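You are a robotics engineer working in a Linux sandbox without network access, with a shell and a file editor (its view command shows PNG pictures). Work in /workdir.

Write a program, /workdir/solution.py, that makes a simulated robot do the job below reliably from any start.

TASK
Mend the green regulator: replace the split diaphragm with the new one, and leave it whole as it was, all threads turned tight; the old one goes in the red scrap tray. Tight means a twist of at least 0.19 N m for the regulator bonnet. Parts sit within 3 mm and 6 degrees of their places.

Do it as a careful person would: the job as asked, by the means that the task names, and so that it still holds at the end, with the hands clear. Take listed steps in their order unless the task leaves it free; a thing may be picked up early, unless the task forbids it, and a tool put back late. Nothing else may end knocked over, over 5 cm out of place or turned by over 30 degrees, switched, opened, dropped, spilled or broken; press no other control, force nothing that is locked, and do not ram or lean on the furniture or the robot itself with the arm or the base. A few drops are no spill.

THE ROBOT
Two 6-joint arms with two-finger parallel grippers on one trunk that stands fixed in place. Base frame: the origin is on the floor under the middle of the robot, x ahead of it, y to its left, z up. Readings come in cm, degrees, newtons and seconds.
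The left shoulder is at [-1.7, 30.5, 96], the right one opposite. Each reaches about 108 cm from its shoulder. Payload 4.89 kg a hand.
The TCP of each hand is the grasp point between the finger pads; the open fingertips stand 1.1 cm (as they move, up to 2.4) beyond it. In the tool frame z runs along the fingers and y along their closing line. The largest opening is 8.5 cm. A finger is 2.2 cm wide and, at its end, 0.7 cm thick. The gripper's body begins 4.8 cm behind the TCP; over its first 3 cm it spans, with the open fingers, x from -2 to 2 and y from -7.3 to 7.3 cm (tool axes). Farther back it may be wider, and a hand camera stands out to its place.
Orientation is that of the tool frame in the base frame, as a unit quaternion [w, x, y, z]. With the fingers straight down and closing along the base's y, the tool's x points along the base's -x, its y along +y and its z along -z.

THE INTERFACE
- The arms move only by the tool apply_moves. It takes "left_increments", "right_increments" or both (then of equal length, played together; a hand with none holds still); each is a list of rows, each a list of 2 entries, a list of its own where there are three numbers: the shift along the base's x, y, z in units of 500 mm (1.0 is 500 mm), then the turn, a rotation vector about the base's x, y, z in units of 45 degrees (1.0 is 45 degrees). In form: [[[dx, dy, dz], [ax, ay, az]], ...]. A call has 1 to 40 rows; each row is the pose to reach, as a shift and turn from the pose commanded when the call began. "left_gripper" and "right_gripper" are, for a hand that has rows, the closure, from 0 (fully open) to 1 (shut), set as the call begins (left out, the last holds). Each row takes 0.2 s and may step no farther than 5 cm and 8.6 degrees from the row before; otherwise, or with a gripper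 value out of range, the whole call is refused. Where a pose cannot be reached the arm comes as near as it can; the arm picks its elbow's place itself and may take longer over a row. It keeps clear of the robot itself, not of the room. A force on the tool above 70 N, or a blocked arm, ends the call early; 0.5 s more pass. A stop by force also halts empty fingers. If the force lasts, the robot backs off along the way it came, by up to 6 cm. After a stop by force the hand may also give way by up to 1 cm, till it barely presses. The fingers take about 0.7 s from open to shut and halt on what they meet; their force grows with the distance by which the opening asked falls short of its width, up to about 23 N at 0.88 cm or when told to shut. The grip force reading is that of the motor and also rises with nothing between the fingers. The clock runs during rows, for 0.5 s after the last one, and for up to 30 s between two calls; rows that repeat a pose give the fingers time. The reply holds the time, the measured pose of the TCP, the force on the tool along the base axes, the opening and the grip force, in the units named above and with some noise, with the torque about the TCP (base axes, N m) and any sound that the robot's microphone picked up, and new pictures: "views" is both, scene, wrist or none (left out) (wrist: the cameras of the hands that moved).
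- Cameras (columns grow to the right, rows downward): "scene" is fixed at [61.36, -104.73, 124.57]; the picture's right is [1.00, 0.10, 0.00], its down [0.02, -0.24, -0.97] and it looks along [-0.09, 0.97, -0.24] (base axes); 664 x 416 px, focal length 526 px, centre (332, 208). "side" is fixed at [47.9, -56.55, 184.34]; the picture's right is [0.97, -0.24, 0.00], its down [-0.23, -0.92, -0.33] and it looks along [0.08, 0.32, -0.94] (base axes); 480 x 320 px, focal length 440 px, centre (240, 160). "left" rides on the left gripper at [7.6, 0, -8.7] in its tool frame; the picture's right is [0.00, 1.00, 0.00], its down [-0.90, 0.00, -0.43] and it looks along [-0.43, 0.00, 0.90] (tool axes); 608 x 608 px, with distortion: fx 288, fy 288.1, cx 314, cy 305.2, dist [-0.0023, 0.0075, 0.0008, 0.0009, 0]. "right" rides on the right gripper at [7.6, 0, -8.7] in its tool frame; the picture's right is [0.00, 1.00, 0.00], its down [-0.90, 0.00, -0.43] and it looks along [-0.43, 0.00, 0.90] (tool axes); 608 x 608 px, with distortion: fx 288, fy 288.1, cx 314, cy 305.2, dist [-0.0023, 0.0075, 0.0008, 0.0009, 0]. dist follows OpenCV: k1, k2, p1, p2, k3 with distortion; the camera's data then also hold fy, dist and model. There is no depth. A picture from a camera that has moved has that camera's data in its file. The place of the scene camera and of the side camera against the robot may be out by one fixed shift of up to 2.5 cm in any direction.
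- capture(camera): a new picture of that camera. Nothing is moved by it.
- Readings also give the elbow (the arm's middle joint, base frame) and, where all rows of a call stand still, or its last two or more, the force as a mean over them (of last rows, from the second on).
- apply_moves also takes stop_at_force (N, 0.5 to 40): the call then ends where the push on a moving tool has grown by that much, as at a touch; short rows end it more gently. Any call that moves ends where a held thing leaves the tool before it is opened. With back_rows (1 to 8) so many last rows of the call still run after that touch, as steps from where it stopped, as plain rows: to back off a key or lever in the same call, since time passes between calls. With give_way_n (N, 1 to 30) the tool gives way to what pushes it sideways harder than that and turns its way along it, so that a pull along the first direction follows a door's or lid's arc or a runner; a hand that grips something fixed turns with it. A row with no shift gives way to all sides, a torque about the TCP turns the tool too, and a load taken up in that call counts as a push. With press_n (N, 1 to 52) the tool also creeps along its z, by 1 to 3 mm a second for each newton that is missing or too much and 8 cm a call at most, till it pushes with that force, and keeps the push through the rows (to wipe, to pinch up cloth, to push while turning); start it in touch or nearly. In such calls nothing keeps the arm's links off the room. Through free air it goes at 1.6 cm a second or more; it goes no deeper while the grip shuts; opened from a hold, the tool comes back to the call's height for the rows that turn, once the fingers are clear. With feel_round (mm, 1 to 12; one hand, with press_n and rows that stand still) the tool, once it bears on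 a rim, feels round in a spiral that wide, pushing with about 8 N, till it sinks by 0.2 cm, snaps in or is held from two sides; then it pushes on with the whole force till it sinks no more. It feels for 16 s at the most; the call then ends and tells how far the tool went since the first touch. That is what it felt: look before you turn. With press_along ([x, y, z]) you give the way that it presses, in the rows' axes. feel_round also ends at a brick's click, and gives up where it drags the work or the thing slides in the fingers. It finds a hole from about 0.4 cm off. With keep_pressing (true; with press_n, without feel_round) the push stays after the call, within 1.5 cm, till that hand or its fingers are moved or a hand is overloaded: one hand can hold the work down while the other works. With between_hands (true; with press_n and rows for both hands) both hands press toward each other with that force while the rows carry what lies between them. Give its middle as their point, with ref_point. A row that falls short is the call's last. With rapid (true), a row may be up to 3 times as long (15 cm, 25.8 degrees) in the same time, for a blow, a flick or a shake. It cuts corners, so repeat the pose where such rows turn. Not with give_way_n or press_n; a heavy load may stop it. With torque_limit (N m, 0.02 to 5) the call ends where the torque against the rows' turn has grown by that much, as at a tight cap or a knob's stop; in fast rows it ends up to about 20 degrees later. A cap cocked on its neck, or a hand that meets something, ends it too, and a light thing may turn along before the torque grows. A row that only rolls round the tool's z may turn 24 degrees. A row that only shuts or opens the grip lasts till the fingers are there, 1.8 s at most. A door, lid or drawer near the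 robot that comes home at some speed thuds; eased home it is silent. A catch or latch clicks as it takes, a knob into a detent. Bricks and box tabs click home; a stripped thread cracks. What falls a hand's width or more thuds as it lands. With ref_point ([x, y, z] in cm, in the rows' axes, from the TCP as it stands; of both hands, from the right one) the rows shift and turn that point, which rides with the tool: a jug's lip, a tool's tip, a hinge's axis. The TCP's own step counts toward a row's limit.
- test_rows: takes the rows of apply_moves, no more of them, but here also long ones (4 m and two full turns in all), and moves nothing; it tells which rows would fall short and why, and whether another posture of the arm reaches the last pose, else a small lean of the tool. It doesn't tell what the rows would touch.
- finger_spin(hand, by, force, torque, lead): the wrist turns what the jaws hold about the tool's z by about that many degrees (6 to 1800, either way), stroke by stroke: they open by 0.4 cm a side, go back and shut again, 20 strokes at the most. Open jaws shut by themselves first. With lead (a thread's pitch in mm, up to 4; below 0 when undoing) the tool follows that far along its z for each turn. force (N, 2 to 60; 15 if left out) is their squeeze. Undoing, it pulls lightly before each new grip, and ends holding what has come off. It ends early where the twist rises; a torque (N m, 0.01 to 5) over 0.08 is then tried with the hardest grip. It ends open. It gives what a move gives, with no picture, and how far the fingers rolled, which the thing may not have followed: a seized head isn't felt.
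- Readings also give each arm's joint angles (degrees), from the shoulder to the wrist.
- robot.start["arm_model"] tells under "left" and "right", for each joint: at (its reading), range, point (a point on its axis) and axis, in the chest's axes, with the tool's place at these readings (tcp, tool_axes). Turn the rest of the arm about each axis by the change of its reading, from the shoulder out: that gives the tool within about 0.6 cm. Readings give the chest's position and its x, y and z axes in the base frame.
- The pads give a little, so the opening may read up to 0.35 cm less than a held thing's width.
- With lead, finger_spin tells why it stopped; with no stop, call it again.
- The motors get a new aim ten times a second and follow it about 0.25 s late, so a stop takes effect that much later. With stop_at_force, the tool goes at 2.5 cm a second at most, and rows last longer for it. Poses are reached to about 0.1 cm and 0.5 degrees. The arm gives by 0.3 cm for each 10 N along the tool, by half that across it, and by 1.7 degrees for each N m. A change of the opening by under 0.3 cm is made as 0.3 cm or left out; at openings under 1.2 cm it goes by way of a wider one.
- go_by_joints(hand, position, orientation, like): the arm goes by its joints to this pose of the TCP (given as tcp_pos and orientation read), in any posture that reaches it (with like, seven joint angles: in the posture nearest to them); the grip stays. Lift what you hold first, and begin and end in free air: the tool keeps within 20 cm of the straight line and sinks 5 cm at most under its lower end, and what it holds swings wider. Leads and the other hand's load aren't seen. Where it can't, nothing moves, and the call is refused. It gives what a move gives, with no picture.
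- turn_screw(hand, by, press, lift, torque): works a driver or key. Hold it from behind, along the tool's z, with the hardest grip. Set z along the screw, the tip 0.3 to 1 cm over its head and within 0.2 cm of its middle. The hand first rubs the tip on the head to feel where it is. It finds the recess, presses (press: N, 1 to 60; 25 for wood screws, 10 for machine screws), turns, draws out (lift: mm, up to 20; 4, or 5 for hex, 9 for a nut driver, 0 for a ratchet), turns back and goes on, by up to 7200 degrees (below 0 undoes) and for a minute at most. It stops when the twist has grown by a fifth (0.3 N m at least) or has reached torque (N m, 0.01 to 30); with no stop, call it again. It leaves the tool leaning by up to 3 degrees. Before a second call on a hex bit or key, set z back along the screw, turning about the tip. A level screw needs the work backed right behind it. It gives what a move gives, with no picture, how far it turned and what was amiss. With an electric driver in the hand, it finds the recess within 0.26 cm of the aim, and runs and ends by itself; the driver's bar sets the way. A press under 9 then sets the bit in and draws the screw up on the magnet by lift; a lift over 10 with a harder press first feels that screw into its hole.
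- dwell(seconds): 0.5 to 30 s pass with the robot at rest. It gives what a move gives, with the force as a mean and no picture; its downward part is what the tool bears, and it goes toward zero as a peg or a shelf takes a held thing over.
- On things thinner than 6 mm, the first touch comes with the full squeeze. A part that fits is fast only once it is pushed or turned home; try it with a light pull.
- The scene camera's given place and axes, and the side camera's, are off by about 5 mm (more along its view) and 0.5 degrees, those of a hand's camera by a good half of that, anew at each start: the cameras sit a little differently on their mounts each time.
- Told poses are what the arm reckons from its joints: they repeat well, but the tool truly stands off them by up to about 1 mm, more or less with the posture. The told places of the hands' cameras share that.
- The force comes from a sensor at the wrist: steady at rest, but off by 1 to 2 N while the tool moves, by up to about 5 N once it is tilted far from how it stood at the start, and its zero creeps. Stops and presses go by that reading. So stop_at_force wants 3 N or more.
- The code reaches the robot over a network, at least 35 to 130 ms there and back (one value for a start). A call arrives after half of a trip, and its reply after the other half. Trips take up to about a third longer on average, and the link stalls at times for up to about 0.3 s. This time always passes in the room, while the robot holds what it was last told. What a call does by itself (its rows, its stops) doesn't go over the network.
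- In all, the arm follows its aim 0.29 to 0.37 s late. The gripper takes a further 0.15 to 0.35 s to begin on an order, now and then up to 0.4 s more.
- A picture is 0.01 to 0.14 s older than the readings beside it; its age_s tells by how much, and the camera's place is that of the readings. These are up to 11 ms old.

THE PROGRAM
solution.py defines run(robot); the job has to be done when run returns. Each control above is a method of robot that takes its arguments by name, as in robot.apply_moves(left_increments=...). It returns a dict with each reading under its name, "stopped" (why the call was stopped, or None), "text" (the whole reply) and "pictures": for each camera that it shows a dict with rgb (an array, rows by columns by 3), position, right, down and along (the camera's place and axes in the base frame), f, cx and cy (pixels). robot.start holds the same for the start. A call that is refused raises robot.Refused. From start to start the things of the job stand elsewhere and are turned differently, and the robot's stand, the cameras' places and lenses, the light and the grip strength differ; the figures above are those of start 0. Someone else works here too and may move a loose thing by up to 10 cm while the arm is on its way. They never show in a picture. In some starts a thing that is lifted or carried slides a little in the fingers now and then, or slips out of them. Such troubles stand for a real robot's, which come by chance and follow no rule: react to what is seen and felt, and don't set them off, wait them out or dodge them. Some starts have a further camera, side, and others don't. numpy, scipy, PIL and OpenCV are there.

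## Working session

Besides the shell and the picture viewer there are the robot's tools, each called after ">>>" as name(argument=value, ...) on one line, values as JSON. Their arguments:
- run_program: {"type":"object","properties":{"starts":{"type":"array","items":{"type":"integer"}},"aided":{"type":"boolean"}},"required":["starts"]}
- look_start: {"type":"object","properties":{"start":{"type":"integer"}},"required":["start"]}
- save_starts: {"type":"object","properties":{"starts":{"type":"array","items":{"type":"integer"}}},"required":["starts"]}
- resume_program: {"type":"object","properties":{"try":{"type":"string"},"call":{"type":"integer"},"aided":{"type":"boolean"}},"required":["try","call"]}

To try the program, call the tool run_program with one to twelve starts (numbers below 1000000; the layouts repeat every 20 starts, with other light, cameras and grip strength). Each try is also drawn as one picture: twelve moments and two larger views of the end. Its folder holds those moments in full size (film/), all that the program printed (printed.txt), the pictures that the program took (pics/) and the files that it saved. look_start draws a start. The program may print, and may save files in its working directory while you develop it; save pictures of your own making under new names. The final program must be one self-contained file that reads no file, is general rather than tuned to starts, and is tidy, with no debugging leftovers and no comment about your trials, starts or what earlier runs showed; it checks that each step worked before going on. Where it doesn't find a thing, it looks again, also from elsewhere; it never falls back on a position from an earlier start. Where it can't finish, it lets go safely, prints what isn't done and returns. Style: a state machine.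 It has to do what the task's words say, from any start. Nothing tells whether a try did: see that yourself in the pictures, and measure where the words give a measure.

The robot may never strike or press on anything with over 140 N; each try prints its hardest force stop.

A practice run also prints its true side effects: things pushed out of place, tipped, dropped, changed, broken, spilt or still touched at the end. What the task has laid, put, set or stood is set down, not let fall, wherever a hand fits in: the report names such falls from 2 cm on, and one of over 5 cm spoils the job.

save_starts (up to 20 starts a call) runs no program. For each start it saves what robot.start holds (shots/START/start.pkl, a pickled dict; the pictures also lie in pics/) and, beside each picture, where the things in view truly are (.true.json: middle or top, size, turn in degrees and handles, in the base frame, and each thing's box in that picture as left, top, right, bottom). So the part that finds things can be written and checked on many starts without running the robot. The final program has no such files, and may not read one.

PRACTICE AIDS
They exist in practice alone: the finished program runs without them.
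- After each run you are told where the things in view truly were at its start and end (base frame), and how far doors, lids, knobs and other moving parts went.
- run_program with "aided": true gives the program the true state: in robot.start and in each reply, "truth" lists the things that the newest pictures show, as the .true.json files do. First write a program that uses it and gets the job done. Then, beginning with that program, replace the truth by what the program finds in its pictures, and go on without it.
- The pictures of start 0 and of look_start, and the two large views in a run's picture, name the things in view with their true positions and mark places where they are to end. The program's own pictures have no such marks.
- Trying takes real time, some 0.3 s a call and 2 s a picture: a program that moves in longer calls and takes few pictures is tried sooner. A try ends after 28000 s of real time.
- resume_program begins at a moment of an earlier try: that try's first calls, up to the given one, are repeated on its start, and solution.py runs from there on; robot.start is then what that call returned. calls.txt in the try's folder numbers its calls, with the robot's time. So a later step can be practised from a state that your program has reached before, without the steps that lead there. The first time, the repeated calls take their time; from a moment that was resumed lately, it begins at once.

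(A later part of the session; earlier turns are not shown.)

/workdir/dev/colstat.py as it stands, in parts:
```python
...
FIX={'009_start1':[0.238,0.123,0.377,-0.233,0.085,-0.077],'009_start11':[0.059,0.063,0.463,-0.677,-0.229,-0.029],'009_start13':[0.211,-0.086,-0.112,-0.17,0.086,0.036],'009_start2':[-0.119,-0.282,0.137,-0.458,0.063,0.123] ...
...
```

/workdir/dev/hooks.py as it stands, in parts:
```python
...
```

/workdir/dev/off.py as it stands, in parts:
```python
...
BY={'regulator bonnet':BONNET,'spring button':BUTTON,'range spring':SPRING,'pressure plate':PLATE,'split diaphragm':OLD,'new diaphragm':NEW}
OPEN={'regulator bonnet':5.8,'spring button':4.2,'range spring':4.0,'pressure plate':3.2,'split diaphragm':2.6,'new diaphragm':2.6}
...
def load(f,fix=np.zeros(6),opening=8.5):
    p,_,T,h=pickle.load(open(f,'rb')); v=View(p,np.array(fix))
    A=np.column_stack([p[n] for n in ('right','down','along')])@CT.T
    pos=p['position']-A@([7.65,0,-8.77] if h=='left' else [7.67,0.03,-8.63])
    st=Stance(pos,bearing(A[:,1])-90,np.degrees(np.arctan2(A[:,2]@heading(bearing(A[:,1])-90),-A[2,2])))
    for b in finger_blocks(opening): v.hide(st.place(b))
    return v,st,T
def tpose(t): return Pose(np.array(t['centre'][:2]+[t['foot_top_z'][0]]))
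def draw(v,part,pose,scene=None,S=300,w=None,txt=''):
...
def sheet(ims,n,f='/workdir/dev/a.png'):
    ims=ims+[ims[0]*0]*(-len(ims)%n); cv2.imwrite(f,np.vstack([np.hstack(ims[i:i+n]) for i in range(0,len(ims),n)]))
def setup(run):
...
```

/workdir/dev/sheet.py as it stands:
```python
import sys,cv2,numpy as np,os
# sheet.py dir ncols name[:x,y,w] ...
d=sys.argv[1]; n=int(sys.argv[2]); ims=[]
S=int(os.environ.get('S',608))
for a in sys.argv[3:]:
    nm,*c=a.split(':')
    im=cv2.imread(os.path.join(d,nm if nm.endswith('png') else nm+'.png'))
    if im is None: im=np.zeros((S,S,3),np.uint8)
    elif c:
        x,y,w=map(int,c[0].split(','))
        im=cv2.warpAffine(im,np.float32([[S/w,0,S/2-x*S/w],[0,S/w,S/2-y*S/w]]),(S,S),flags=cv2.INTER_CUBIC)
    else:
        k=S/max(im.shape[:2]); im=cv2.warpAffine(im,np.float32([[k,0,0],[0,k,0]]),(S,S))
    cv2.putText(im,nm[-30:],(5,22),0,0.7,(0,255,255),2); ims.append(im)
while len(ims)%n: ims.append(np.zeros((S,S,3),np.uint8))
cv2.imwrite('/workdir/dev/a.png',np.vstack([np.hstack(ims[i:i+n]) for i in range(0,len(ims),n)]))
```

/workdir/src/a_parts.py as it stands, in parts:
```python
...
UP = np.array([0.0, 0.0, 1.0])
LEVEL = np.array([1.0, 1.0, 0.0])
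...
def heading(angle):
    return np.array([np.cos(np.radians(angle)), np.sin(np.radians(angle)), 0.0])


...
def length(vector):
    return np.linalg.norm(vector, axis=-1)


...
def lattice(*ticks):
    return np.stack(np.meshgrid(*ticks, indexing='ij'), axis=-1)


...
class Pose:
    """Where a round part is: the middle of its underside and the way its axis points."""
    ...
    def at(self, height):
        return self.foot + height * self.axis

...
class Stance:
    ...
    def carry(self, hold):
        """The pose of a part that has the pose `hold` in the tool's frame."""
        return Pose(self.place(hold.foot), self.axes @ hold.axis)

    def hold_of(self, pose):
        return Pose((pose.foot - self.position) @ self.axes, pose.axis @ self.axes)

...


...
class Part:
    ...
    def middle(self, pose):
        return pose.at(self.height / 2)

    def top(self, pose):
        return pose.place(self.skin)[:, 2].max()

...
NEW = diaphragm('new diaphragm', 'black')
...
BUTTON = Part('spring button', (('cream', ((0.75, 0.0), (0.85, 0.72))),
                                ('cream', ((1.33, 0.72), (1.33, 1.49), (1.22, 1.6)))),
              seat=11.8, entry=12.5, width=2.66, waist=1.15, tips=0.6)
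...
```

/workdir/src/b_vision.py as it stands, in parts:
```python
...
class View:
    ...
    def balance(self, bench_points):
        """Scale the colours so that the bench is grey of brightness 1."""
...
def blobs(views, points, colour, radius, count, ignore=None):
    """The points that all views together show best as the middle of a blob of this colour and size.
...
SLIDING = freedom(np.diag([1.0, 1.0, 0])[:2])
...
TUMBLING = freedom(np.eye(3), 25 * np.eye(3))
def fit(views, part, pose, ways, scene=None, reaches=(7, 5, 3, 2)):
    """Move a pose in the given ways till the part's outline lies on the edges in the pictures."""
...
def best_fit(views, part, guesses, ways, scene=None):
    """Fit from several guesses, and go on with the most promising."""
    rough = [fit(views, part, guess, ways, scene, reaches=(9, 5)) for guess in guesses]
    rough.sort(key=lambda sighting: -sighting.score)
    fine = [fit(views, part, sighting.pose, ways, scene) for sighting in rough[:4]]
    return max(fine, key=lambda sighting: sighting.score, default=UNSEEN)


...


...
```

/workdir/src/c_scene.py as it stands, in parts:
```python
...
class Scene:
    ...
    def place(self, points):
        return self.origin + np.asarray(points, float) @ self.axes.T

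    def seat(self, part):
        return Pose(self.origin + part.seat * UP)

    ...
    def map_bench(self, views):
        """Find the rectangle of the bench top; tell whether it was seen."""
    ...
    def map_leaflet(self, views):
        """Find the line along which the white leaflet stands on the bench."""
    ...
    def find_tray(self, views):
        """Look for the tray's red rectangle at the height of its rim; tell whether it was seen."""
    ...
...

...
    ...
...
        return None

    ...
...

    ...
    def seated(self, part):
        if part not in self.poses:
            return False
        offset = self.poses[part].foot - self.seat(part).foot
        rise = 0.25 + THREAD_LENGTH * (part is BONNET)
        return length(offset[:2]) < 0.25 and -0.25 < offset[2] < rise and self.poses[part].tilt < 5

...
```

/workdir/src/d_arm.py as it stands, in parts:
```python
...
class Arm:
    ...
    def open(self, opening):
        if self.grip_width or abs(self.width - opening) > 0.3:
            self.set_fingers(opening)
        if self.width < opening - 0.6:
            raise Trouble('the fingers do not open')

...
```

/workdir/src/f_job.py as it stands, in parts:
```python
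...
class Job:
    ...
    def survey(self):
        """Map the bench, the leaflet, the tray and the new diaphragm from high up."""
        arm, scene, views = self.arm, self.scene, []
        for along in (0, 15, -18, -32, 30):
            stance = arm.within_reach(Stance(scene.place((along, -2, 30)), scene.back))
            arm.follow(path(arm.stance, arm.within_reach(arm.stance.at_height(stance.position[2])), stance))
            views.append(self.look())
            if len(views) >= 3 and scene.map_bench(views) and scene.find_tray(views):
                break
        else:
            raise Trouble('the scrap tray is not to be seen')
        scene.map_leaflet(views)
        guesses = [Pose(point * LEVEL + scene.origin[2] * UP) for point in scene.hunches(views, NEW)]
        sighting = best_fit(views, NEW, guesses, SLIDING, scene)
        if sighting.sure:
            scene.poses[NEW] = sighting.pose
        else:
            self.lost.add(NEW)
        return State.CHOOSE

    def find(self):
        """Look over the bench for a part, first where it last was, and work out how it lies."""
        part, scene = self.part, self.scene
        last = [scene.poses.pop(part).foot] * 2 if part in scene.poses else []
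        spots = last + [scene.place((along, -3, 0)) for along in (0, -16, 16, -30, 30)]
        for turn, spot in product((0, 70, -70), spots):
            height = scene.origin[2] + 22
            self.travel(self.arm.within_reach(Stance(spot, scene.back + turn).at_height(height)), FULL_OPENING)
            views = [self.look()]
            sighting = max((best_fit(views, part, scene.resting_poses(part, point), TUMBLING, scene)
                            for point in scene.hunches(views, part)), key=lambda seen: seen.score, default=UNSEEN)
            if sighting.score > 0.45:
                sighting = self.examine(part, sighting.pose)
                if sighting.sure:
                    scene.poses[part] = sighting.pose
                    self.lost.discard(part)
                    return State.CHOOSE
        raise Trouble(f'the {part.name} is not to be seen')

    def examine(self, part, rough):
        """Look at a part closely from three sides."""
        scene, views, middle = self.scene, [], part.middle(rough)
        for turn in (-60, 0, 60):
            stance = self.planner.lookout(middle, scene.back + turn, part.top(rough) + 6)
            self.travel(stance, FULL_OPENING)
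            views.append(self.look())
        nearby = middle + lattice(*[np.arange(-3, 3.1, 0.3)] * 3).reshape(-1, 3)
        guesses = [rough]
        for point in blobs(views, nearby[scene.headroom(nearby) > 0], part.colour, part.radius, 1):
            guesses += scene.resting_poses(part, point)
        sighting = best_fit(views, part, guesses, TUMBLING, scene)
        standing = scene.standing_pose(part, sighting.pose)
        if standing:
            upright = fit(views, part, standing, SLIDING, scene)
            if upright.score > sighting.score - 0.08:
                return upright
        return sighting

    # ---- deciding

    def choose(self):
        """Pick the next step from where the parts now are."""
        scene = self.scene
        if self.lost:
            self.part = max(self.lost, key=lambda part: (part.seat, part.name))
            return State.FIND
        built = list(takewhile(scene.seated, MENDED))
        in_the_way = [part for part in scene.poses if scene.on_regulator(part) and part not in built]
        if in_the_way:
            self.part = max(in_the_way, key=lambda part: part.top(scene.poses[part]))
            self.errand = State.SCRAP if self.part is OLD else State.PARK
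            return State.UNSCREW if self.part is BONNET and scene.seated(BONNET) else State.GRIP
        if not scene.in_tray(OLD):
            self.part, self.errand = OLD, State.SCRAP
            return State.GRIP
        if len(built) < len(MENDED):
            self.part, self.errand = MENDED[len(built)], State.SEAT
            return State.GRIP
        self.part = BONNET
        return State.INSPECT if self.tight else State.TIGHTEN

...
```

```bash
        pose = slid_pose(self.look(), self.part, stance, self.hold)
        if pose:
            print(f'The {self.part.name} has slid in the fingers.')
            self.hold = stance.hold_of(pose)

    def let_go(self, opening):
        arm = self.arm
        self.scene.poses[self.part], self.hold = arm.measured.carry(self.hold), None
        arm.open(opening)
        arm.move(arm.stance.backed(4), 1.0)

    def lose(self, plan):
        """Back away from a part that is not as it was taken to be."""
        arm = self.arm
        depth = (arm.stance.position - plan.stance.position) @ plan.stance.axes[:, 2]
        arm.move(arm.stance.backed(max(depth + 4, 0)), 1.5)
        self.lost.add(self.part)
        return State.CHOOSE


def run(robot):
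    Job(robot).run()
E
python - <<'E'
import re
p='/workdir/src/a_parts.py'; s=open(p).read()
s=s.replace("from itertools import product\n","from itertools import product, takewhile\n")
s=s.replace('''

# ------------------------------------------------------------------ the parts
''','''

def path(*corners, step=3.5):
    """Stances along straight lines through the corners, without the first."""
    return [stance for start, end in zip(corners, corners[1:]) for stance in start.way_to(end, step)]


# ------------------------------------------------------------------ the parts
''')
s=s.replace("PAD_HALF_WIDTH = 1.1\n","OVERVIEW_HEIGHT = 123   # the hands pass over all that is on the bench at this height\n")
open(p,'w').write(s)

p='/workdir/src/b_vision.py'; s=open(p).read()
s=s.replace('''        return self.score >= SURE

''','''        return self.score >= SURE


UNSEEN = Sighting(None, 0.0, 0.0)

''')
s=s.replace("default=Sighting(None, 0.0, 0.0))","default=UNSEEN)")
s=s.replace('''def calibrate(views''','''def sight_bonnet(views, hints):
    """Fit the bonnet near points at which there is something green."""
    guesses = [Pose(point + rise * UP) for point in hints for rise in (-2, 1, 4)]
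    near = [fit(views, BONNET, guess, 2 * SHIFTING, reaches=(24, 16, 10)).pose for guess in guesses]
    return best_fit(views, BONNET, near, SHIFTING)


def slid_pose(view, part, stance, hold):
    """The pose of a held part if the view clearly shows that it has slid in the fingers, else None."""
    x, y, z = stance.axes.T
    as_taken = fit([view], part, stance.carry(hold), freedom([0.02 * x, 0.02 * y, 0.04 * z]), reaches=(3, 2))
    guesses = [stance.shifted(-drop * UP).carry(hold) for drop in (0, 0.4, 0.8, 1.2)]
    slid = best_fit([view], part, guesses, freedom([0.06 * x, 0.02 * y, 0.4 * z], [2 * y]))
    return slid.pose if slid.sure and slid.score > as_taken.score + 0.2 else None


def nozzle_bearing(views, origin):
    """The way the green nozzle points from the regulator that stands at this origin."""
    for view in views:
        view.hide(origin + rings([(3.2, 6), (4.2, BONNET.seat), (4.2, BONNET.seat + 1), (2, BONNET.seat + BONNET.height)]))
    around = np.array([rings([(radius, 7.3)], 360) for radius in (5.2, 5.6, 6.0)])
    rgb, seen = mosaic(views, origin + around)
    green = gaussian_filter1d((likeness(rgb, 'green') * seen).mean(axis=0), 3, mode='wrap')
    return wrapped(float(np.argmax(green - np.maximum(np.roll(green, 12), np.roll(green, -12)))))


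def calibrate(views''')
open(p,'w').write(s)

p='/workdir/src/c_scene.py'; s=open(p).read()
s=s.replace("self.origin, self.axes, self.back = origin, level_axes(angle), angle + 90","self.origin, self.axes, self.back = origin, level_axes(angle), wrapped(angle + 90)")
old=s[s.index("    def find_tray"):s.index("    # ---- room")]
new='''    def find_tray(self, views):
        """Look for the tray's red rectangle at the height of its rim; tell whether it was seen."""
        rgb, seen = mosaic(views, self.grid + self.TRAY_RIM * UP)
        evidence = ((2 * likeness(rgb, 'red') - 1) * seen).astype(np.float32)
        ticks = np.arange(-28, 29) * self.CELL
        best = 0.55, None
        for angle in np.arange(-90, 90, 3.0):
            beyond = (np.abs(lattice(ticks, ticks) @ level_axes(angle)[:2, :2]) - self.TRAY_HALF).max(axis=-1)
            inside, around = (beyond < 0) & (beyond > -2), (beyond >= 0) & (beyond < 1.6)
            kernel = (inside / inside.sum() - around / around.sum()) / 2
            response, in_sight = (cv2.filter2D(layer, -1, weights, borderType=cv2.BORDER_CONSTANT)
                                  for layer, weights in ((evidence, kernel), (seen.astype(np.float32), np.abs(kernel))))
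            response /= np.maximum(in_sight, 0.65)
            if response.max() > best[0]:
                middle = self.grid.reshape(-1, 3)[response.argmax()]
                best = response.max(), (middle, self.axes @ level_axes(angle))
        self.tray = best[1] or self.tray
        return best[1] is not None

    def hunches(self, views, part):
        """Points over the bench and on the regulator at which the views show something like the part."""
        ticks = np.arange(-4, 4.1, self.CELL)
        on_top = self.place(lattice(ticks, ticks, np.arange(9.0, 14)).reshape(-1, 3))
        points = np.concatenate([self.grid[self.to_edge > -2] + part.core * UP, on_top])
        points = points[self.gap(points, skip=[part]) > 0.1]
        return blobs(views, points, part.colour, part.radius, 4, self.leaflet_face())

    def resting_poses(self, part, point):
        """Ways in which a part may lie about a point: upright, tipped or upside down."""
        axes = [UP, -UP] + [np.cos(tilt) * UP + np.sin(tilt) * heading(angle)
                            for tilt in np.radians((55, 90, 140)) for angle in range(0, 360, 45)]
        poses = [Pose(point - part.core * axis, axis) for axis in axes]
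        if self.headroom(point[None])[0] > 5:
            return poses + [self.seat(part)]
        return [Pose(pose.foot - self.headroom(pose.place(part.skin)).min() * UP, pose.axis) for pose in poses]

    def standing_pose(self, part, pose):
        """The nearest pose in which a part stands upright on the bench, in the tray or on its seat, if one is near."""
        for drop in (self.headroom(pose.foot[None])[0], pose.foot[2] - self.seat(part).foot[2]):
            if pose.tilt < 12 and abs(drop) < 0.35:
                return Pose(pose.foot - drop * UP)
        return None

'''
s=s.replace(old,new)
s=s.replace('''    def leaflet_face(self):''','''    def headroom(self, points):
        """Height of points over the bench top, or over the tray's floor."""
        in_tray = self.tray_depth(points) > 0 if self.tray else 0
        return points[:, 2] - self.origin[2] - self.TRAY_FLOOR * in_tray

    def leaflet_face(self):''')
open(p,'w').write(s)

p='/workdir/src/a_parts.py'; s=open(p).read()
s=s.replace('''    @cached_property
    def piece_points(self):''','''    @cached_property
    def core(self):
        """Height of the middle of its widest stretch."""
        return self.profile[self.profile[:, 0] == self.radius, 1].mean()

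    @cached_property
    def piece_points(self):''')
open(p,'w').write(s)

p='/workdir/src/e_plans.py'; s=open(p).read()
s=s.replace('''    def route(self''','''    def lookout(self, point, yaw, height):
        """A stance with room round it from which the camera sees a point, near this yaw and at least this high."""
        options = [(rise / 4 + abs(turn) / 40, self.arm.within_reach(Stance(point, yaw + turn).at_height(height + rise)))
                   for rise, turn in product(range(0, 26, 2), (0, -20, 20, -50, 50, -90, 90))]
        shape = hand_points(FULL_OPENING)
        stance = cheapest(options, lambda stance: crowding(self.clearance([stance], shape)[0], self.MARGIN)
                          if self.arm.reaches(stance) else np.inf)
        if stance is None:
            raise Trouble('there is no room for the hand')
        return stance

    def route(self''')
open(p,'w').write(s)
E
cat > dev/hooks.py <<'E'


# ================= development hooks
import time as _time, pickle as _pickle, traceback as _tb, builtins as _b
_log = open('log.txt', 'w'); _T = {}; _J = [None]; _n = [0, 0]; _looks = []
np.set_printoptions(precision=2, suppress=True, linewidth=200)
_BY = {'regulator bonnet': BONNET, 'spring button': BUTTON, 'range spring': SPRING, 'pressure plate': PLATE, 'split diaphragm': OLD, 'new diaphragm': NEW}
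def L(*a): _b.print(*a, file=_log, flush=True)
def print(*a): _b.print(*a); L('PRINT', *a)
def _note(r):
    for t in r.get('truth') or []:
        if 'top' in t or 'centre' not in t: continue
        o = _T.get(t['name']); _T[t['name']] = t
        if o is None or np.abs(np.subtract(o['centre'], t['centre'])).max() > 0.15 or abs(o['tilt'] - t['tilt']) > 1:
            L('      truth', t['name'], t['centre'], 'tilt', t['tilt'], t['foot_top_z'])
class _Robot:
    def __init__(s, r): s._r = r; s.start = r.start; s.Refused = r.Refused; _note(r.start)
    def capture(s, **k):
        r = s._r.capture(**k); _n[0] += 1; _n[1] += 1; _note(r); j = _J[0]; a = j.arm; m = a.measured; sc = j.scene
        L('   pic', _n[1], 'call', _n[0], m.position, round(m.yaw), round(m.tilt))
        _looks.append(dict(n=_n[1], picture={k2: v for k2, v in r['pictures'][a.hand].items() if k2 != 'rgb'}, hand=a.hand, stance=(m.position, m.yaw, m.tilt), width=a.width, mount=j.mount_error, part=j.part and j.part.name,
            hold=j.hold and (j.hold.foot, j.hold.axis), truth=dict(_T),
            scene=sc and dict(origin=sc.origin, back=sc.back, tray=sc.tray, leaflet=sc.leaflet, poses={p.name: (q.foot, q.axis) for p, q in sc.poses.items()})))
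        return r
    def apply_moves(s, **k):
        r = s._r.apply_moves(**k); _n[0] += 1; h = 'left' if 'left_increments' in k else 'right'
        L('     mv', _n[0], 't', r['t'], 'n', len(k[h + '_increments']), {a[:7]: round(v, 2) for a, v in k.items() if 'incr' not in a} or '', r[h + '_tcp_pos'], 'F', r[h + '_force'], 'Tz', r[h + '_ft_torque'][2], 'w', r[h + '_width'], 'j7', r[h + '_joint angles'][6],
          ('STOP ' + r['stopped'].split('):')[-1][:45]) if r['stopped'] else '', *[x[:150] for x in r['text'].split('\n') if 'thud' in x or 'sound' in x or 'short' in x or 'heard' in x])
        return r
def _state(name):
    f = getattr(Job, name)
    def g(self):
        t = _time.process_time(); L('==', name, self.part and self.part.name, 'call', _n[0])
        try: return f(self)
        finally:
            if _time.process_time() - t > 4: L('   cpu', round(_time.process_time() - t, 1))
            if name == 'gauge' and self.scene: L('   origin', self.scene.origin, 'back', self.scene.back, 'mount', self.mount_error)
            if name == 'survey': L('   tray', self.scene.tray and (self.scene.tray[0], round(bearing(self.scene.tray[1][:, 0]))), 'leaflet', self.scene.leaflet and (self.scene.leaflet[0], round(bearing(self.scene.leaflet[1][:, 0])), round(self.scene.leaflet[2])))
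            if name == 'find' and self.part in self.scene.poses: p = self.scene.poses[self.part]; L('   found', p.foot, p.axis, round(p.tilt))
    setattr(Job, name, g)
for _s in State:
    if _s is not State.DONE: _state(_s.name.lower())
_depth = [0]
def _seen(name):
    f = globals()[name]
    def g(*a, **k):
        _depth[0] += 1
        try: r = f(*a, **k)
        finally: _depth[0] -= 1
        if not _depth[0] and r.pose is not None:
            part = a[1] if isinstance(a[1], Part) else BONNET; t = next((t for n, t in _T.items() if _BY.get(n) is part), None)
            err = r.pose.foot - (*t['centre'][:2], t['foot_top_z'][0]) if t and t['tilt'] < 3 else ''
            if part is _J[0].part or _J[0].part is None or (r.score < 0.55 and r.in_sight > 0.8):
                L('    ', name, part.name, r.pose.foot, 'tilt', round(r.pose.tilt), 'score %.2f vis %.2f' % (r.score, r.in_sight), 'err', err)
        return r
    globals()[name] = g
for _s in ('fit', 'best_fit', 'sight_bonnet'): _seen(_s)
def _plan(name):
    f = getattr(Planner, name)
    def g(self, *a, **k):
        r = f(self, *a, **k)
        if name == 'route':
            if r[1] < 1.2 or len(r[0]) > 3: L('     route gap %.2f' % r[1], len(r[0]), r[0][0].position[2].round(1))
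        else: L('    ', name, r and (r.stance.position, round(r.stance.yaw), round(r.stance.tilt), round(r.opening, 1)))
        return r
    setattr(Planner, name, g)
for _s in ('grasp', 'release', 'route'): _plan(_s)
def run(robot):
    job = _J[0] = Job(_Robot(robot))
    try: job.run()
    except Exception: L(_tb.format_exc()); raise
    finally:
        _pickle.dump(_looks, open('looks.pkl', 'wb'))
        _b.print('pics', _n[1], 'calls', _n[0], 'cpu', round(_time.process_time()), 'extra', {(s.name, p and p.name[:9]): c for (s, p), c in job.visits.items() if s.name in ('FIND', 'LOCATE') and c > (s.name == 'LOCATE') or s.name == 'SEAT' and c > 1})
E
cat > dev/build.sh <<'E'
#!/bin/bash
cd /workdir; cat src/[a-f]_*.py > solution.py; [ "$1" = clean ] || cat dev/hooks.py >> solution.py
python -m py_compile solution.py && wc -l solution.py; rm -rf __pycache__
E
chmod +x dev/build.sh; dev/build.sh; sed -i "s#('a_parts.py','b_vision.py','c_scene.py')#sorted(os.listdir('/workdir/src'))#" dev/off.py; df -h /workdir | tail -1; du -sh runs
```

```text
1633 solution.py
/dev/vda        252G  2.5G   79G   4% /
980M	runs
```

```bash
cd /workdir/dev && cat > t8.py <<'E'
from off import *
import collections
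for run in FIX:
    fs=sorted(glob.glob(f'/workdir/runs/{run}/*survey.pkl'))[:2]; D=[load(f) for f in fs]; V=[d[0] for d in D]; true=tpose(D[0][2]['regulator bonnet']).foot
    t=time.time(); h=blobs(V,Job.WORKSPACE,'green',4.15,3); s=sight_bonnet(V,h); print(run,h[0]-true,s.pose.foot-true,round(s.score,2),round(time.time()-t,1),end=' ')
    sc,fix,V,T,true,dz=setup(run); print('nozzle',nozzle_bearing(V[3:],sc.origin))
    sc.map_bench(V[:3]); sc.map_leaflet(V[:3]); sc.find_tray(V[:3]); hold=None
    for f in sorted(glob.glob(f'/workdir/runs/{run}/0*.pkl')):
        t=os.path.basename(f)[:-4].split('_',2)
        if t[1] not in ('at','over'): continue
        part=BY[t[2]]; v,st,T=load(f,fix,OPEN[t[2]] if t[1]=='at' else part.width); v.balance(sc.bench_points)
        if t[1]=='at':
            s=fit([v],part,tpose(T[t[2]]),SLIDING); hold=st.hold_of(s.pose); hold=Pose(hold.foot*(1,0,1),hold.axis); continue
        p=slid_pose(v,part,st,hold); e=tpose(T[t[2]]).foot-st.carry(hold).foot
        if p or length(e)>.2: print('    ',t,p and (st.hold_of(p).foot-hold.foot,round(p.tilt)),'true',e@st.axes)
E
python t8.py
```

```text
009_start1 [ 0.4 -0.2 -0.9] [ 0.09 -0.6   0.06] 0.89 0.7 nozzle -45.0
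009_start11 [ 0.  -0.6 -0.9] [-0.45 -0.3   0.29] 0.89 0.9 nozzle -45.0
     ['010', 'over', 'regulator bonnet'] (array([0.16, 0.04, 0.64]), 0) true [ 0.17 -0.02  0.66]
009_start13 [ 0.  -0.2 -0.9] [ 0.25 -0.15 -0.03] 0.91 0.7 nozzle -45.0
009_start2 [ 0.  -0.2 -0.9] [-0.03 -0.    0.24] 0.86 0.7 nozzle -45.0
009_start4 [ 0.  -0.6 -0.9] [-0.41 -0.38  0.48] 0.87 0.8 nozzle -45.0
009_start8 [ 1.5  0.3 -2.9] [ 0.38 -0.09 -0.49] 0.87 0.7 nozzle -45.0
010_start12 [ 0.  -0.2 -0.9] [ 0.07  0.02 -0.18] 0.89 0.7 nozzle -45.0
```

>>> run_program(starts=[3], aided=true)

```text
start 3: the program ran to its end; ended at 302 s after 158 calls; force stops 0; side effects: none; picture: runs/011_start3/film.png
truly, at the start (base frame, cm): new diaphragm middle [56.2, -10.5, 91.2], turned -23.0 degrees; regulator bonnet middle [67.0, -17.8, 101.5], turned -45.0 degrees; red scrap tray top [80.1, -37.0, 90.4], turned -49.0 degrees
truly, at the end (base frame, cm): new diaphragm middle [56.2, -10.5, 91.2], turned -23.0 degrees; pressure plate middle [40.1, -2.3, 90.7], turned -45.0 degrees; range spring middle [47.1, -9.4, 91.6], turned -46.0 degrees; spring button middle [69.9, -29.1, 90.8], turned -45.0 degrees; regulator bonnet middle [50.1, -0.7, 92.6], turned -40.0 degrees; split diaphragm middle [67.0, -17.8, 100.0], turned -45.0 degrees; red scrap tray top [80.1, -37.0, 90.4], turned -49.0 degrees
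Cannot go on: the hand cannot get at the split diaphragm.
Not done: laying the old diaphragm in the tray, fitting the new diaphragm, fitting the pressure plate, fitting the range spring, fitting the spring button, fitting the bonnet, tightening the bonnet.
pics 29 calls 158 cpu 8 extra {('FIND', 'split dia'): 1}
```

```bash
cd /workdir && grep -v "^     mv" runs/011_start3/log.txt | cut -c1-170; grep -B1 -A1 -E "STOP" runs/011_start3/log.txt | cut -c1-170 | head -12
```

```text
      truth new diaphragm [56.2, -10.5, 91.2] tilt 0 [90.0, 92.4]
      truth regulator bonnet [67.0, -17.8, 101.5] tilt 0 [98.9, 104.1]
== locate None call 0
      truth regulator leaflet [79.0, -4.6, 103.3] tilt 0 [90.0, 116.5]
      truth red scrap tray [80.1, -37.0, 91.5] tilt 0 [90.0, 93.0]
   pic 1 call 3 [ 65.6  -10.08 123.01] 0 0
   pic 2 call 5 [ 68.33 -25.89 123.  ] 0 0
     sight_bonnet bonnet [ 67.16 -17.85  97.99] tilt 0 score 0.91 vis 1.00 err [ 0.16 -0.05 -0.91]
== gauge None call 5
   pic 3 call 8 [ 67.13 -17.79 110.19] -125 0
   pic 4 call 10 [ 67.17 -17.8  107.22] -35 0
   pic 5 call 13 [ 67.17 -17.79 107.19] 145 0
   pic 6 call 15 [ 67.14 -17.88 107.17] 55 0
     fit bonnet [ 67.   -17.78  98.69] tilt 0 score 0.48 vis 1.00 err [ 0.    0.02 -0.21]
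     fit bonnet [ 66.99 -17.78  98.84] tilt 0 score 0.88 vis 1.00 err [-0.01  0.02 -0.06]
   origin [ 66.99 -17.78  89.94] back 45.0 mount [ 0.1  -0.1  -0.6  -0.47 -0.04 -0.06]
== survey None call 20
   pic 7 call 22 [ 65.56 -19.2  119.93] 45 0
   pic 8 call 24 [ 76.13 -29.78 119.97] 45 0
   pic 9 call 26 [ 52.85  -6.44 119.89] 45 0
     best_fit new diaphragm [ 56.19 -10.33  89.94] tilt 0 score 0.89 vis 1.00 err [-0.01  0.17 -0.06]
   tray (array([ 79.72, -36.73,  89.94]), -48) leaflet (array([ 71.78, -11.26,  89.94]), -47, 22)
== choose None call 26
== unscrew bonnet call 26
== unscrew bonnet call 39
== unscrew bonnet call 48
== unscrew bonnet call 61
== lift bonnet call 69
== park bonnet call 70
     release (array([50.03, -0.8 , 95.36]), 45, 0, 5.5)
      truth regulator bonnet [50.1, -0.7, 92.6] tilt 0 [90.0, 95.2]
   pic 10 call 79 [ 50.    -0.78 101.15] 45 0
     fit bonnet [50.01 -0.67 89.94] tilt 0 score 0.89 vis 1.00 err [-0.09  0.03 -0.06]
== choose bonnet call 79
== grip spring button call 79
     grasp (array([ 66.99, -17.78, 104.69]), 45, 0, 4.3)
      truth pressure plate [67.0, -17.8, 99.7] tilt 0 [99.0, 100.4]
      truth range spring [67.0, -17.8, 100.9] tilt 0 [99.2, 102.5]
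      truth spring button [67.0, -17.8, 102.6] tilt 0 [101.8, 103.4]
      truth split diaphragm [67.0, -17.8, 100.0] tilt 0 [98.8, 101.2]
   pic 11 call 83 [ 66.99 -17.86 114.72] 45 0
     fit spring button [ 66.97 -17.75 101.74] tilt 0 score 0.99 vis 1.00 err [-0.03  0.05 -0.06]
   pic 12 call 85 [ 66.92 -17.82 108.21] 45 0
     fit spring button [ 66.97 -17.8  101.74] tilt 0 score 0.93 vis 1.00 err [-0.03 -0.   -0.06]
   pic 13 call 87 [ 66.98 -17.85 104.69] 45 0
     fit spring button [ 66.98 -17.81 101.74] tilt 0 score 0.92 vis 1.00 err [-0.02 -0.01 -0.06]
== lift spring button call 88
== park spring button call 89
     release (array([ 69.8 , -29.11,  92.87]), 45, 0, 4.3)
      truth spring button [69.9, -29.1, 90.8] tilt 0 [90.0, 91.6]
   pic 14 call 98 [ 69.79 -29.15  97.53] 65 0
     fit spring button [ 69.8  -29.1   89.94] tilt 0 score 0.99 vis 1.00 err [-0.1  -0.   -0.06]
== choose spring button call 98
== grip range spring call 98
     grasp (array([ 66.99, -17.78, 102.71]), 45, 0, 4.1)
   pic 15 call 101 [ 66.94 -17.82 112.69] 45 0
     fit range spring [ 67.03 -17.73  99.14] tilt 0 score 0.94 vis 1.00 err [ 0.03  0.07 -0.06]
   pic 16 call 103 [ 66.98 -17.73 106.2 ] 45 0
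     fit range spring [ 67.01 -17.74  99.14] tilt 0 score 0.96 vis 1.00 err [ 0.01  0.06 -0.06]
   pic 17 call 105 [ 66.99 -17.78 102.7 ] 45 0
     fit range spring [ 67.05 -17.71  99.14] tilt 0 score 0.91 vis 1.00 err [ 0.05  0.09 -0.06]
== lift range spring call 106
== park range spring call 107
     release (array([47.12, -9.36, 93.49]), 45, 0, 4.1)
      truth range spring [47.1, -9.4, 91.6] tilt 0 [90.0, 93.3]
   pic 18 call 116 [47.18 -9.34 99.21] 45 0
     fit range spring [47.03 -9.28 89.94] tilt 0 score 0.99 vis 1.00 err [-0.07  0.12 -0.06]
== choose range spring call 116
== grip split diaphragm call 116
     grasp (array([ 66.99, -17.78, 102.01]), 45, 0, 2.6)
   pic 19 call 120 [ 67.03 -17.88 111.97] 45 0
     fit split diaphragm [ 66.99 -17.74  98.74] tilt 0 score 0.81 vis 0.70 err [-0.01  0.06 -0.06]
   pic 20 call 122 [ 67.06 -17.77 105.53] 45 0
     fit split diaphragm [ 67.01 -17.75  98.74] tilt 0 score 0.80 vis 0.51 err [ 0.01  0.05 -0.06]
   pic 21 call 124 [ 67.03 -17.77 102.02] 45 0
     fit split diaphragm [ 66.98 -17.79  98.74] tilt 0 score 0.51 vis 0.31 err [-0.02  0.01 -0.06]
== choose split diaphragm call 125
== find split diaphragm call 125
   pic 22 call 129 [ 67.01 -17.78 111.94] 45 0
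     best_fit split diaphragm [ 66.84 -17.88  98.59] tilt 139 score 0.98 vis 0.53 err [-0.16 -0.08 -0.21]
     best_fit split diaphragm [ 69.4  -14.23  92.24] tilt 34 score 0.42 vis 0.22 err [ 2.4   3.57 -6.56]
     best_fit split diaphragm [ 71.25 -16.08  91.28] tilt 143 score 0.50 vis 0.25 err [ 4.25  1.72 -7.52]
     best_fit split diaphragm [ 67.   -17.72  98.29] tilt 134 score 0.98 vis 0.50 err [ 0.    0.08 -0.51]
   pic 23 call 132 [ 67.42 -17.43 106.66] -15 0
   pic 24 call 135 [ 67.45 -17.43 106.63] 45 0
   pic 25 call 138 [ 67.43 -17.44 106.64] 105 0
     best_fit split diaphragm [ 66.95 -17.79  99.01] tilt 179 score 0.87 vis 0.67 err [-0.05  0.01  0.21]
   found [ 66.95 -17.79  99.01] [ 0.01  0.01 -1.  ] 179
== choose split diaphragm call 138
== grip pressure plate call 138
     grasp (array([ 66.99, -17.78, 101.75]), 45, 0, 3.3)
   pic 26 call 142 [ 66.99 -17.81 111.76] 45 0
     fit pressure plate [ 66.95 -17.77  98.94] tilt 0 score 0.88 vis 1.00 err [-0.05  0.03 -0.06]
   pic 27 call 144 [ 66.96 -17.8  105.28] 45 0
     fit pressure plate [ 67.   -17.79  98.94] tilt 0 score 0.82 vis 1.00 err [ 0.    0.01 -0.06]
   pic 28 call 146 [ 66.98 -17.81 101.74] 45 0
     fit pressure plate [ 66.97 -17.75  98.94] tilt 0 score 0.77 vis 0.75 err [-0.03  0.05 -0.06]
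== lift pressure plate call 147
== park pressure plate call 148
     release (array([40.09, -2.25, 92.73]), 45, 0, 3.3)
      truth pressure plate [40.1, -2.3, 90.7] tilt 0 [90.0, 91.4]
   pic 29 call 157 [40.08 -2.26 97.33] 45 0
     fit pressure plate [40.06 -2.22 89.94] tilt 0 score 0.84 vis 1.00 err [-0.04  0.08 -0.06]
== choose pressure plate call 157
== grip split diaphragm call 157
     grasp None
PRINT Cannot go on: the hand cannot get at the split diaphragm.
== give_up split diaphragm call 157
PRINT Not done: laying the old diaphragm in the tray, fitting the new diaphragm, fitting the pressure plate, fitting the range spring, fitting the spring button, fitting 
== retire split diaphragm call 157
     mv 17 t 32.1 n 3 {'right_g': 1.0} [66.97, -17.79, 108.1] F [-0.4, -0.1, -0.3] Tz -0.01 w 0.0 j7 -44.9 
     mv 18 t 35.4 n 24 {'stop_at': 3} [67.01, -17.78, 106.45] F [-0.4, -0.4, -0.1] Tz 0.01 w 0.0 j7 -44.9 STOP  the force on the tool changed by as much as 
     mv 19 t 36.5 n 2  [66.91, -17.77, 111.11] F [-0.8, -0.5, -0.6] Tz 0.0 w 0.0 j7 -44.9 
--
     mv 73 t 178.2 n 5 {'stop_at': 3} [50.0, -0.77, 95.83] F [1.0, 0.2, -1.5] Tz 0.01 w 3.96 j7 -14.8 
     mv 74 t 180.2 n 13 {'stop_at': 3} [50.0, -0.76, 95.39] F [-0.5, 0.1, 0.4] Tz 0.02 w 3.96 j7 -14.9 STOP  the force on the tool changed by as much as 
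     mv 75 t 181.9 n 3 {'right_g': 0.35} [50.0, -0.77, 95.39] F [-0.4, 0.4, -0.2] Tz 0.03 w 5.52 j7 -14.9 
--
     mv 92 t 205.6 n 5 {'stop_at': 3} [69.77, -29.15, 93.38] F [0.0, 0.9, 0.4] Tz 0.02 w 2.68 j7 -45.3 
     mv 93 t 207.8 n 13 {'stop_at': 3} [69.83, -29.13, 92.83] F [-0.4, -0.1, 0.9] Tz 0.01 w 2.68 j7 -45.3 STOP  the force on the tool changed by as much as 
     mv 94 t 209.5 n 3 {'right_g': 0.5} [69.83, -29.13, 92.83] F [-0.4, -0.1, 0.5] Tz 0.02 w 4.25 j7 -45.3 
--
```

```bash
cd /workdir && python - <<'E'
p='/workdir/src/f_job.py'; s=open(p).read()
s=s.replace("key=lambda part: part.top(scene.poses[part]))","key=lambda part: (not scene.seated(part), part.seat))")
old=s[s.index("        nearby = middle + lattice"):s.index("    # ---- deciding")]
new='''        nearby = middle + lattice(*[np.arange(-3, 3.1, 0.3)] * 3).reshape(-1, 3)
        points = blobs(views, nearby[scene.headroom(nearby) > 0], part.colour, part.radius, 1)
        return scene.make_out(views, part, points + [rough.at(part.core)])

'''
s=s.replace(old,new)
s=s.replace('''            sighting = max((best_fit(views, part, scene.resting_poses(part, point), TUMBLING, scene)
                            for point in scene.hunches(views, part)), key=lambda seen: seen.score, default=UNSEEN)
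''','''            sighting = scene.make_out(views, part, scene.hunches(views, part))
''')
s=s.replace('''        guesses = [Pose(point * LEVEL + scene.origin[2] * UP) for point in scene.hunches(views, NEW)]
        sighting = best_fit(views, NEW, guesses, SLIDING, scene)
''','''        guesses = [scene.standing_pose(NEW, point) for point in scene.hunches(views, NEW)]
        sighting = best_fit(views, NEW, guesses, SLIDING, scene)
''')
open(p,'w').write(s)
p='/workdir/src/c_scene.py'; s=open(p).read()
old=s[s.index("    def resting_poses"):s.index("    # ---- room")]
new='''    def standing_pose(self, part, point):
        """The part upright under a point: on the bench, in the tray or on its seat."""
        if self.headroom(point[None])[0] > 5:
            return Pose(point * LEVEL + self.seat(part).foot[2] * UP)
        return Pose(point - self.headroom(point[None])[0] * UP)

    def tumbled_poses(self, part, point):
        """Other ways in which the part may lie about a point."""
        axes = [UP, -UP] + [np.cos(tilt) * UP + np.sin(tilt) * heading(angle)
                            for tilt in np.radians((55, 90, 140)) for angle in range(0, 360, 45)]
        poses = [Pose(point - part.core * axis, axis) for axis in axes]
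        if self.headroom(point[None])[0] > 5:
            return poses
        return [Pose(pose.foot - self.headroom(pose.place(part.skin)).min() * UP, pose.axis) for pose in poses]

    def make_out(self, views, part, points):
        """How the part lies near one of these points; upright, unless the views clearly say otherwise."""
        upright = best_fit(views, part, [self.standing_pose(part, point) for point in points], SLIDING, self)
        tumbled = best_fit(views, part, [pose for point in points for pose in self.tumbled_poses(part, point)],
                           TUMBLING, self)
        return upright if upright.score > min(tumbled.score - 0.1, 0.75) else tumbled

'''
s=s.replace(old,new)
open(p,'w').write(s)
E
dev/build.sh; cat > dev/t9.py <<'E'
from off import *
sc,fix,V,T,true,dz=setup('009_start2'); sc.map_bench(V[:3]); sc.map_leaflet(V[:3]); sc.find_tray(V[:3])
D=[load(glob.glob(f'/workdir/runs/009_start2/{n}*.pkl')[0],fix,4.2) for n in ('068','069')]; W=[d[0] for d in D]; T=D[1][2]
for v in W: v.balance(sc.bench_points)
sc.poses.update({BY[n]:tpose(x) for n,x in T.items() if n in BY}); sc.poses.pop(BUTTON); ims=[]
for vs in (W[1:],W):
    t=time.time(); h=sc.hunches(vs,BUTTON); s=sc.make_out(vs,BUTTON,h); print(h,s.pose.foot,s.pose.axis,s.pose.tilt,s.score,time.time()-t, BUTTON.middle(s.pose),T['spring button'])
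    ims+=[draw(v,BUTTON,s.pose,sc) for v in W]
sheet(ims,4)
E
cd dev; python t9.py
```

```text
1630 solution.py
[array([ 76.38, -33.4 ,  91.11]), array([ 58.28, -28.31,  91.11]), array([ 53.75, -24.35,  91.11]), array([ 55.73, -25.76,  91.11])] [ 77.2  -33.58  90.34] [-0.71  0.31  0.64] 50.48598219133377 0.9237225055601743 1.2415025234222412 [ 76.64 -33.34  90.85] {'name': 'spring button', 'centre': [76.3, -33.1, 91.1], 'size': [2.7, 2.6, 1.6], 'yaw': 2.0, 'tilt': 50, 'foot_top_z': [89.1, 93.0]}
[array([ 76.38, -33.4 ,  91.11]), array([ 58.28, -28.31,  91.11]), array([ 53.75, -24.35,  91.11]), array([ 55.73, -25.76,  91.11])] [ 76.58 -33.54  92.48] [-0.01  0.12 -0.99] 172.9341363404315 0.6445118814498311 1.968083381652832 [ 76.57 -33.45  91.68] {'name': 'spring button', 'centre': [76.3, -33.1, 91.1], 'size': [2.7, 2.6, 1.6], 'yaw': 2.0, 'tilt': 50, 'foot_top_z': [89.1, 93.0]}
```

>>> run_program(starts=[3,5,16], aided=true)

```text
start 3: the program ran to its end; ended at 183 s after 114 calls; force stops 0; side effects: none; picture: runs/012_start3/film.png
truly, at the start (base frame, cm): new diaphragm middle [56.2, -10.5, 91.2], turned -23.0 degrees; regulator bonnet middle [67.0, -17.8, 101.5], turned -45.0 degrees; red scrap tray top [80.1, -37.0, 90.4], turned -49.0 degrees
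truly, at the end (base frame, cm): new diaphragm middle [56.2, -10.5, 91.2], turned -23.0 degrees; regulator bonnet middle [67.0, -17.8, 101.5], turned -45.0 degrees; red scrap tray top [80.1, -37.0, 90.4], turned -49.0 degrees
Cannot go on: the spring button is not to be seen.
Not done: laying the old diaphragm in the tray, fitting the new diaphragm, fitting the pressure plate, fitting the range spring, fitting the spring button, fitting the bonnet, tightening the bonnet.
pics 37 calls 114 cpu 19 extra {('FIND', 'spring bu'): 1}

start 5: the program ran to its end; ended at 293 s after 186 calls; force stops 0; side effects: none; picture: runs/012_start5/film.png
truly, at the start (base frame, cm): new diaphragm middle [79.1, 19.1, 91.2], turned -128.0 degrees; regulator bonnet middle [74.1, 31.7, 101.5], turned -45.0 degrees; red scrap tray top [90.5, 11.6, 90.4], turned -36.0 degrees
truly, at the end (base frame, cm): new diaphragm middle [79.1, 19.1, 91.2], turned -128.0 degrees; regulator bonnet middle [74.1, 31.7, 101.5], turned -45.0 degrees; red scrap tray top [90.5, 11.6, 90.4], turned -36.0 degrees
Cannot go on: the spring button is not to be seen.
Not done: laying the old diaphragm in the tray, fitting the new diaphragm, fitting the pressure plate, fitting the range spring, fitting the spring button, fitting the bonnet, tightening the bonnet.
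pics 61 calls 186 cpu 36 extra {('FIND', 'spring bu'): 1}

start 16: the program ran to its end; ended at 122 s after 74 calls; force stops 0; side effects: none; picture: runs/012_start16/film.png
truly, at the start (base frame, cm): new diaphragm middle [55.5, -7.9, 91.2], turned 110.0 degrees; regulator bonnet middle [67.0, -17.8, 101.5], turned -45.0 degrees; red scrap tray top [84.3, -36.7, 90.4], turned -19.0 degrees
truly, at the end (base frame, cm): new diaphragm middle [55.5, -7.9, 91.2], turned 110.0 degrees; regulator bonnet middle [67.0, -17.8, 101.5], turned -45.0 degrees; red scrap tray top [84.3, -36.7, 90.4], turned -19.0 degrees
Cannot go on: the way of the hand is blocked.
Not done: laying the old diaphragm in the tray, fitting the new diaphragm, fitting the pressure plate, fitting the range spring, fitting the spring button, fitting the bonnet, tightening the bonnet.
pics 23 calls 74 cpu 12 extra {('FIND', 'spring bu'): 1}
```

```bash
cd /workdir && tail -22 runs/012_start16/log.txt | cut -c1-200; head -32 runs/012_start16/log.txt | grep -v "^     mv" | cut -c1-200;  grep -E "origin|tray|sight_b" runs/012_start5/log.txt | cut -c1-200
```

```text
     mv 63 t 99.6 n 2  [71.08, -7.25, 103.59] F [0.0, 0.1, -0.2] Tz -0.01 w 8.53 j7 32.8 
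     mv 64 t 102.5 n 11  [71.14, -7.24, 97.57] F [0.0, 0.3, 0.6] Tz 0.02 w 8.53 j7 -27.1 
   pic 21 call 65 [71.14 -7.24 97.57] 45 0
     mv 66 t 103.5 n 1  [71.09, -7.24, 99.55] F [0.1, -0.4, 0.0] Tz -0.01 w 8.53 j7 -27.1 
     mv 67 t 106.1 n 10  [71.11, -7.33, 97.74] F [-1.7, -2.2, 5.7] Tz -0.07 w 8.65 j7 -87.2 
      truth regulator leaflet [83.7, -5.4, 103.3] tilt 0 [90.0, 116.5]
   pic 22 call 68 [71.11 -7.33 97.74] 105 0
     best_fit spring button [71.78 -6.12 89.96] tilt 0 score 0.19 vis 1.00 err 
     best_fit spring button [72.18 -6.31 91.8 ] tilt 104 score 0.29 vis 1.00 err 
     mv 69 t 109.0 n 5  [71.11, -7.23, 111.9] F [0.4, -0.1, 0.1] Tz -0.01 w 8.53 j7 -87.1 
     mv 70 t 111.6 n 10  [53.55, -8.72, 111.97] F [0.4, 0.2, 0.3] Tz 0.0 w 8.53 j7 -23.1 
   pic 23 call 71 [ 53.55  -8.72 111.97] 45 0
     best_fit spring button [ 91.17 -24.18  89.96] tilt 0 score 0.54 vis 0.79 err 
     best_fit spring button [ 86.13 -17.35  90.92] tilt 72 score 0.64 vis 1.00 err 
     mv 72 t 113.4 n 1  [53.56, -8.72, 111.97] F [0.4, 0.1, 0.4] Tz 0.01 w 8.53 j7 -23.1 
     mv 73 t 116.9 n 14  [85.63, -18.2, 101.16] F [-36.0, -12.9, 44.4] Tz 1.45 w 8.56 j7 19.0 
   cpu 7.4
PRINT Cannot go on: the way of the hand is blocked.
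== give_up spring button call 73
PRINT Not done: laying the old diaphragm in the tray, fitting the new diaphragm, fitting the pressure plate, fitting the range spring, fitting the spring button, fitting the bonnet, tightening the bon
== retire spring button call 73
     mv 74 t 121.5 n 20  [34.41, -33.58, 125.43] F [0.9, 0.0, 0.1] Tz 0.01 w 8.53 j7 -3.7 
      truth new diaphragm [55.5, -7.9, 91.2] tilt 0 [90.0, 92.4]
      truth regulator bonnet [67.0, -17.8, 101.5] tilt 0 [98.9, 104.1]
== locate None call 0
      truth regulator leaflet [82.3, -6.8, 103.3] tilt 0 [90.0, 116.5]
   pic 1 call 3 [ 65.44  -8.73 123.1 ] 0 0
      truth red scrap tray [84.3, -36.7, 91.5] tilt 0 [90.0, 93.0]
   pic 2 call 5 [ 68.61 -24.3  123.07] 0 0
     sight_bonnet bonnet [ 66.58 -17.97  99.4 ] tilt 0 score 0.91 vis 1.00 err [-0.42 -0.17  0.5 ]
== gauge None call 5
   pic 3 call 8 [ 66.62 -17.9  111.64] -125 0
   pic 4 call 10 [ 66.63 -17.89 108.63] -35 0
   pic 5 call 13 [ 66.64 -17.89 108.6 ] 145 0
   pic 6 call 15 [ 66.66 -17.88 108.62] 55 0
     fit bonnet [ 67.   -17.89  98.92] tilt 0 score 0.58 vis 1.00 err [-0.   -0.09  0.02]
     fit bonnet [ 66.99 -17.9   98.86] tilt 0 score 0.89 vis 1.00 err [-0.01 -0.1  -0.04]
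   origin [ 66.99 -17.9   89.96] back 45.0 mount [ 0.   -0.1   0.6  -0.42  0.15 -0.17]
== survey None call 20
      truth red scrap tray [90.5, 11.6, 91.5] tilt 0 [90.0, 93.0]
     sight_bonnet bonnet [74.02 31.44 98.8 ] tilt 0 score 0.89 vis 1.00 err [-0.08 -0.26 -0.1 ]
   origin [74.13 31.67 89.96] back 45.0 mount [ 0.26  0.01  0.01 -0.19 -0.05 -0.02]
   tray (array([89.69, 12.15, 89.96]), -36) leaflet (array([80.6 , 36.68, 89.96]), -42, 22)
PRINT Not done: laying the old diaphragm in the tray, fitting the new diaphragm, fitting the pressure plate, fitting the range spring, fitting the spring button, fitting the bonnet, tightening the bon
```

```bash
cd /workdir && grep -E "tray|leaflet|route" runs/012_start16/log.txt | cut -c1-200; ls runs/012_start16/pics | head -50 | tr '\n' ' '; S=500 python dev/sheet.py runs/012_start16/pics 3 $(cd runs/012_start16/pics; ls *right.png | sed -n '8,10p;23,24p' | tr '\n' ' ')
```

```text
      truth regulator leaflet [82.3, -6.8, 103.3] tilt 0 [90.0, 116.5]
      truth red scrap tray [84.3, -36.7, 91.5] tilt 0 [90.0, 93.0]
   tray (array([ 83.96, -36.56,  89.96]), -18) leaflet (array([87.2 ,  1.19, 89.96]), -46, 36)
      truth regulator leaflet [82.7, -6.5, 103.3] tilt 0 [90.0, 116.5]
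      truth regulator leaflet [83.0, -6.2, 103.3] tilt 0 [90.0, 116.5]
      truth regulator leaflet [83.5, -5.7, 103.3] tilt 0 [90.0, 116.5]
      truth regulator leaflet [83.7, -5.4, 103.3] tilt 0 [90.0, 116.5]
PRINT Not done: laying the old diaphragm in the tray, fitting the new diaphragm, fitting the pressure plate, fitting the range spring, fitting the spring button, fitting the bonnet, tightening the bon
000_left.json 000_left.png 000_right.json 000_right.png 000_scene.json 000_scene.png 000_side.json 000_side.png 004_right.json 004_right.png 006_right.json 006_right.png 010_right.json 010_right.png 012_right.json 012_right.png 016_right.json 016_right.png 018_right.json 018_right.png 028_right.json 028_right.png 030_right.json 030_right.png 032_right.json 032_right.png 037_right.json 037_right.png 043_right.json 043_right.png 047_right.json 047_right.png 050_right.json 050_right.png 054_right.json 054_right.png 058_right.json 058_right.png 061_right.json 061_right.png 065_right.json 065_right.png 069_right.json 069_right.png 073_right.json 073_right.png 076_right.json 076_right.png 080_right.json 080_right.png 
```

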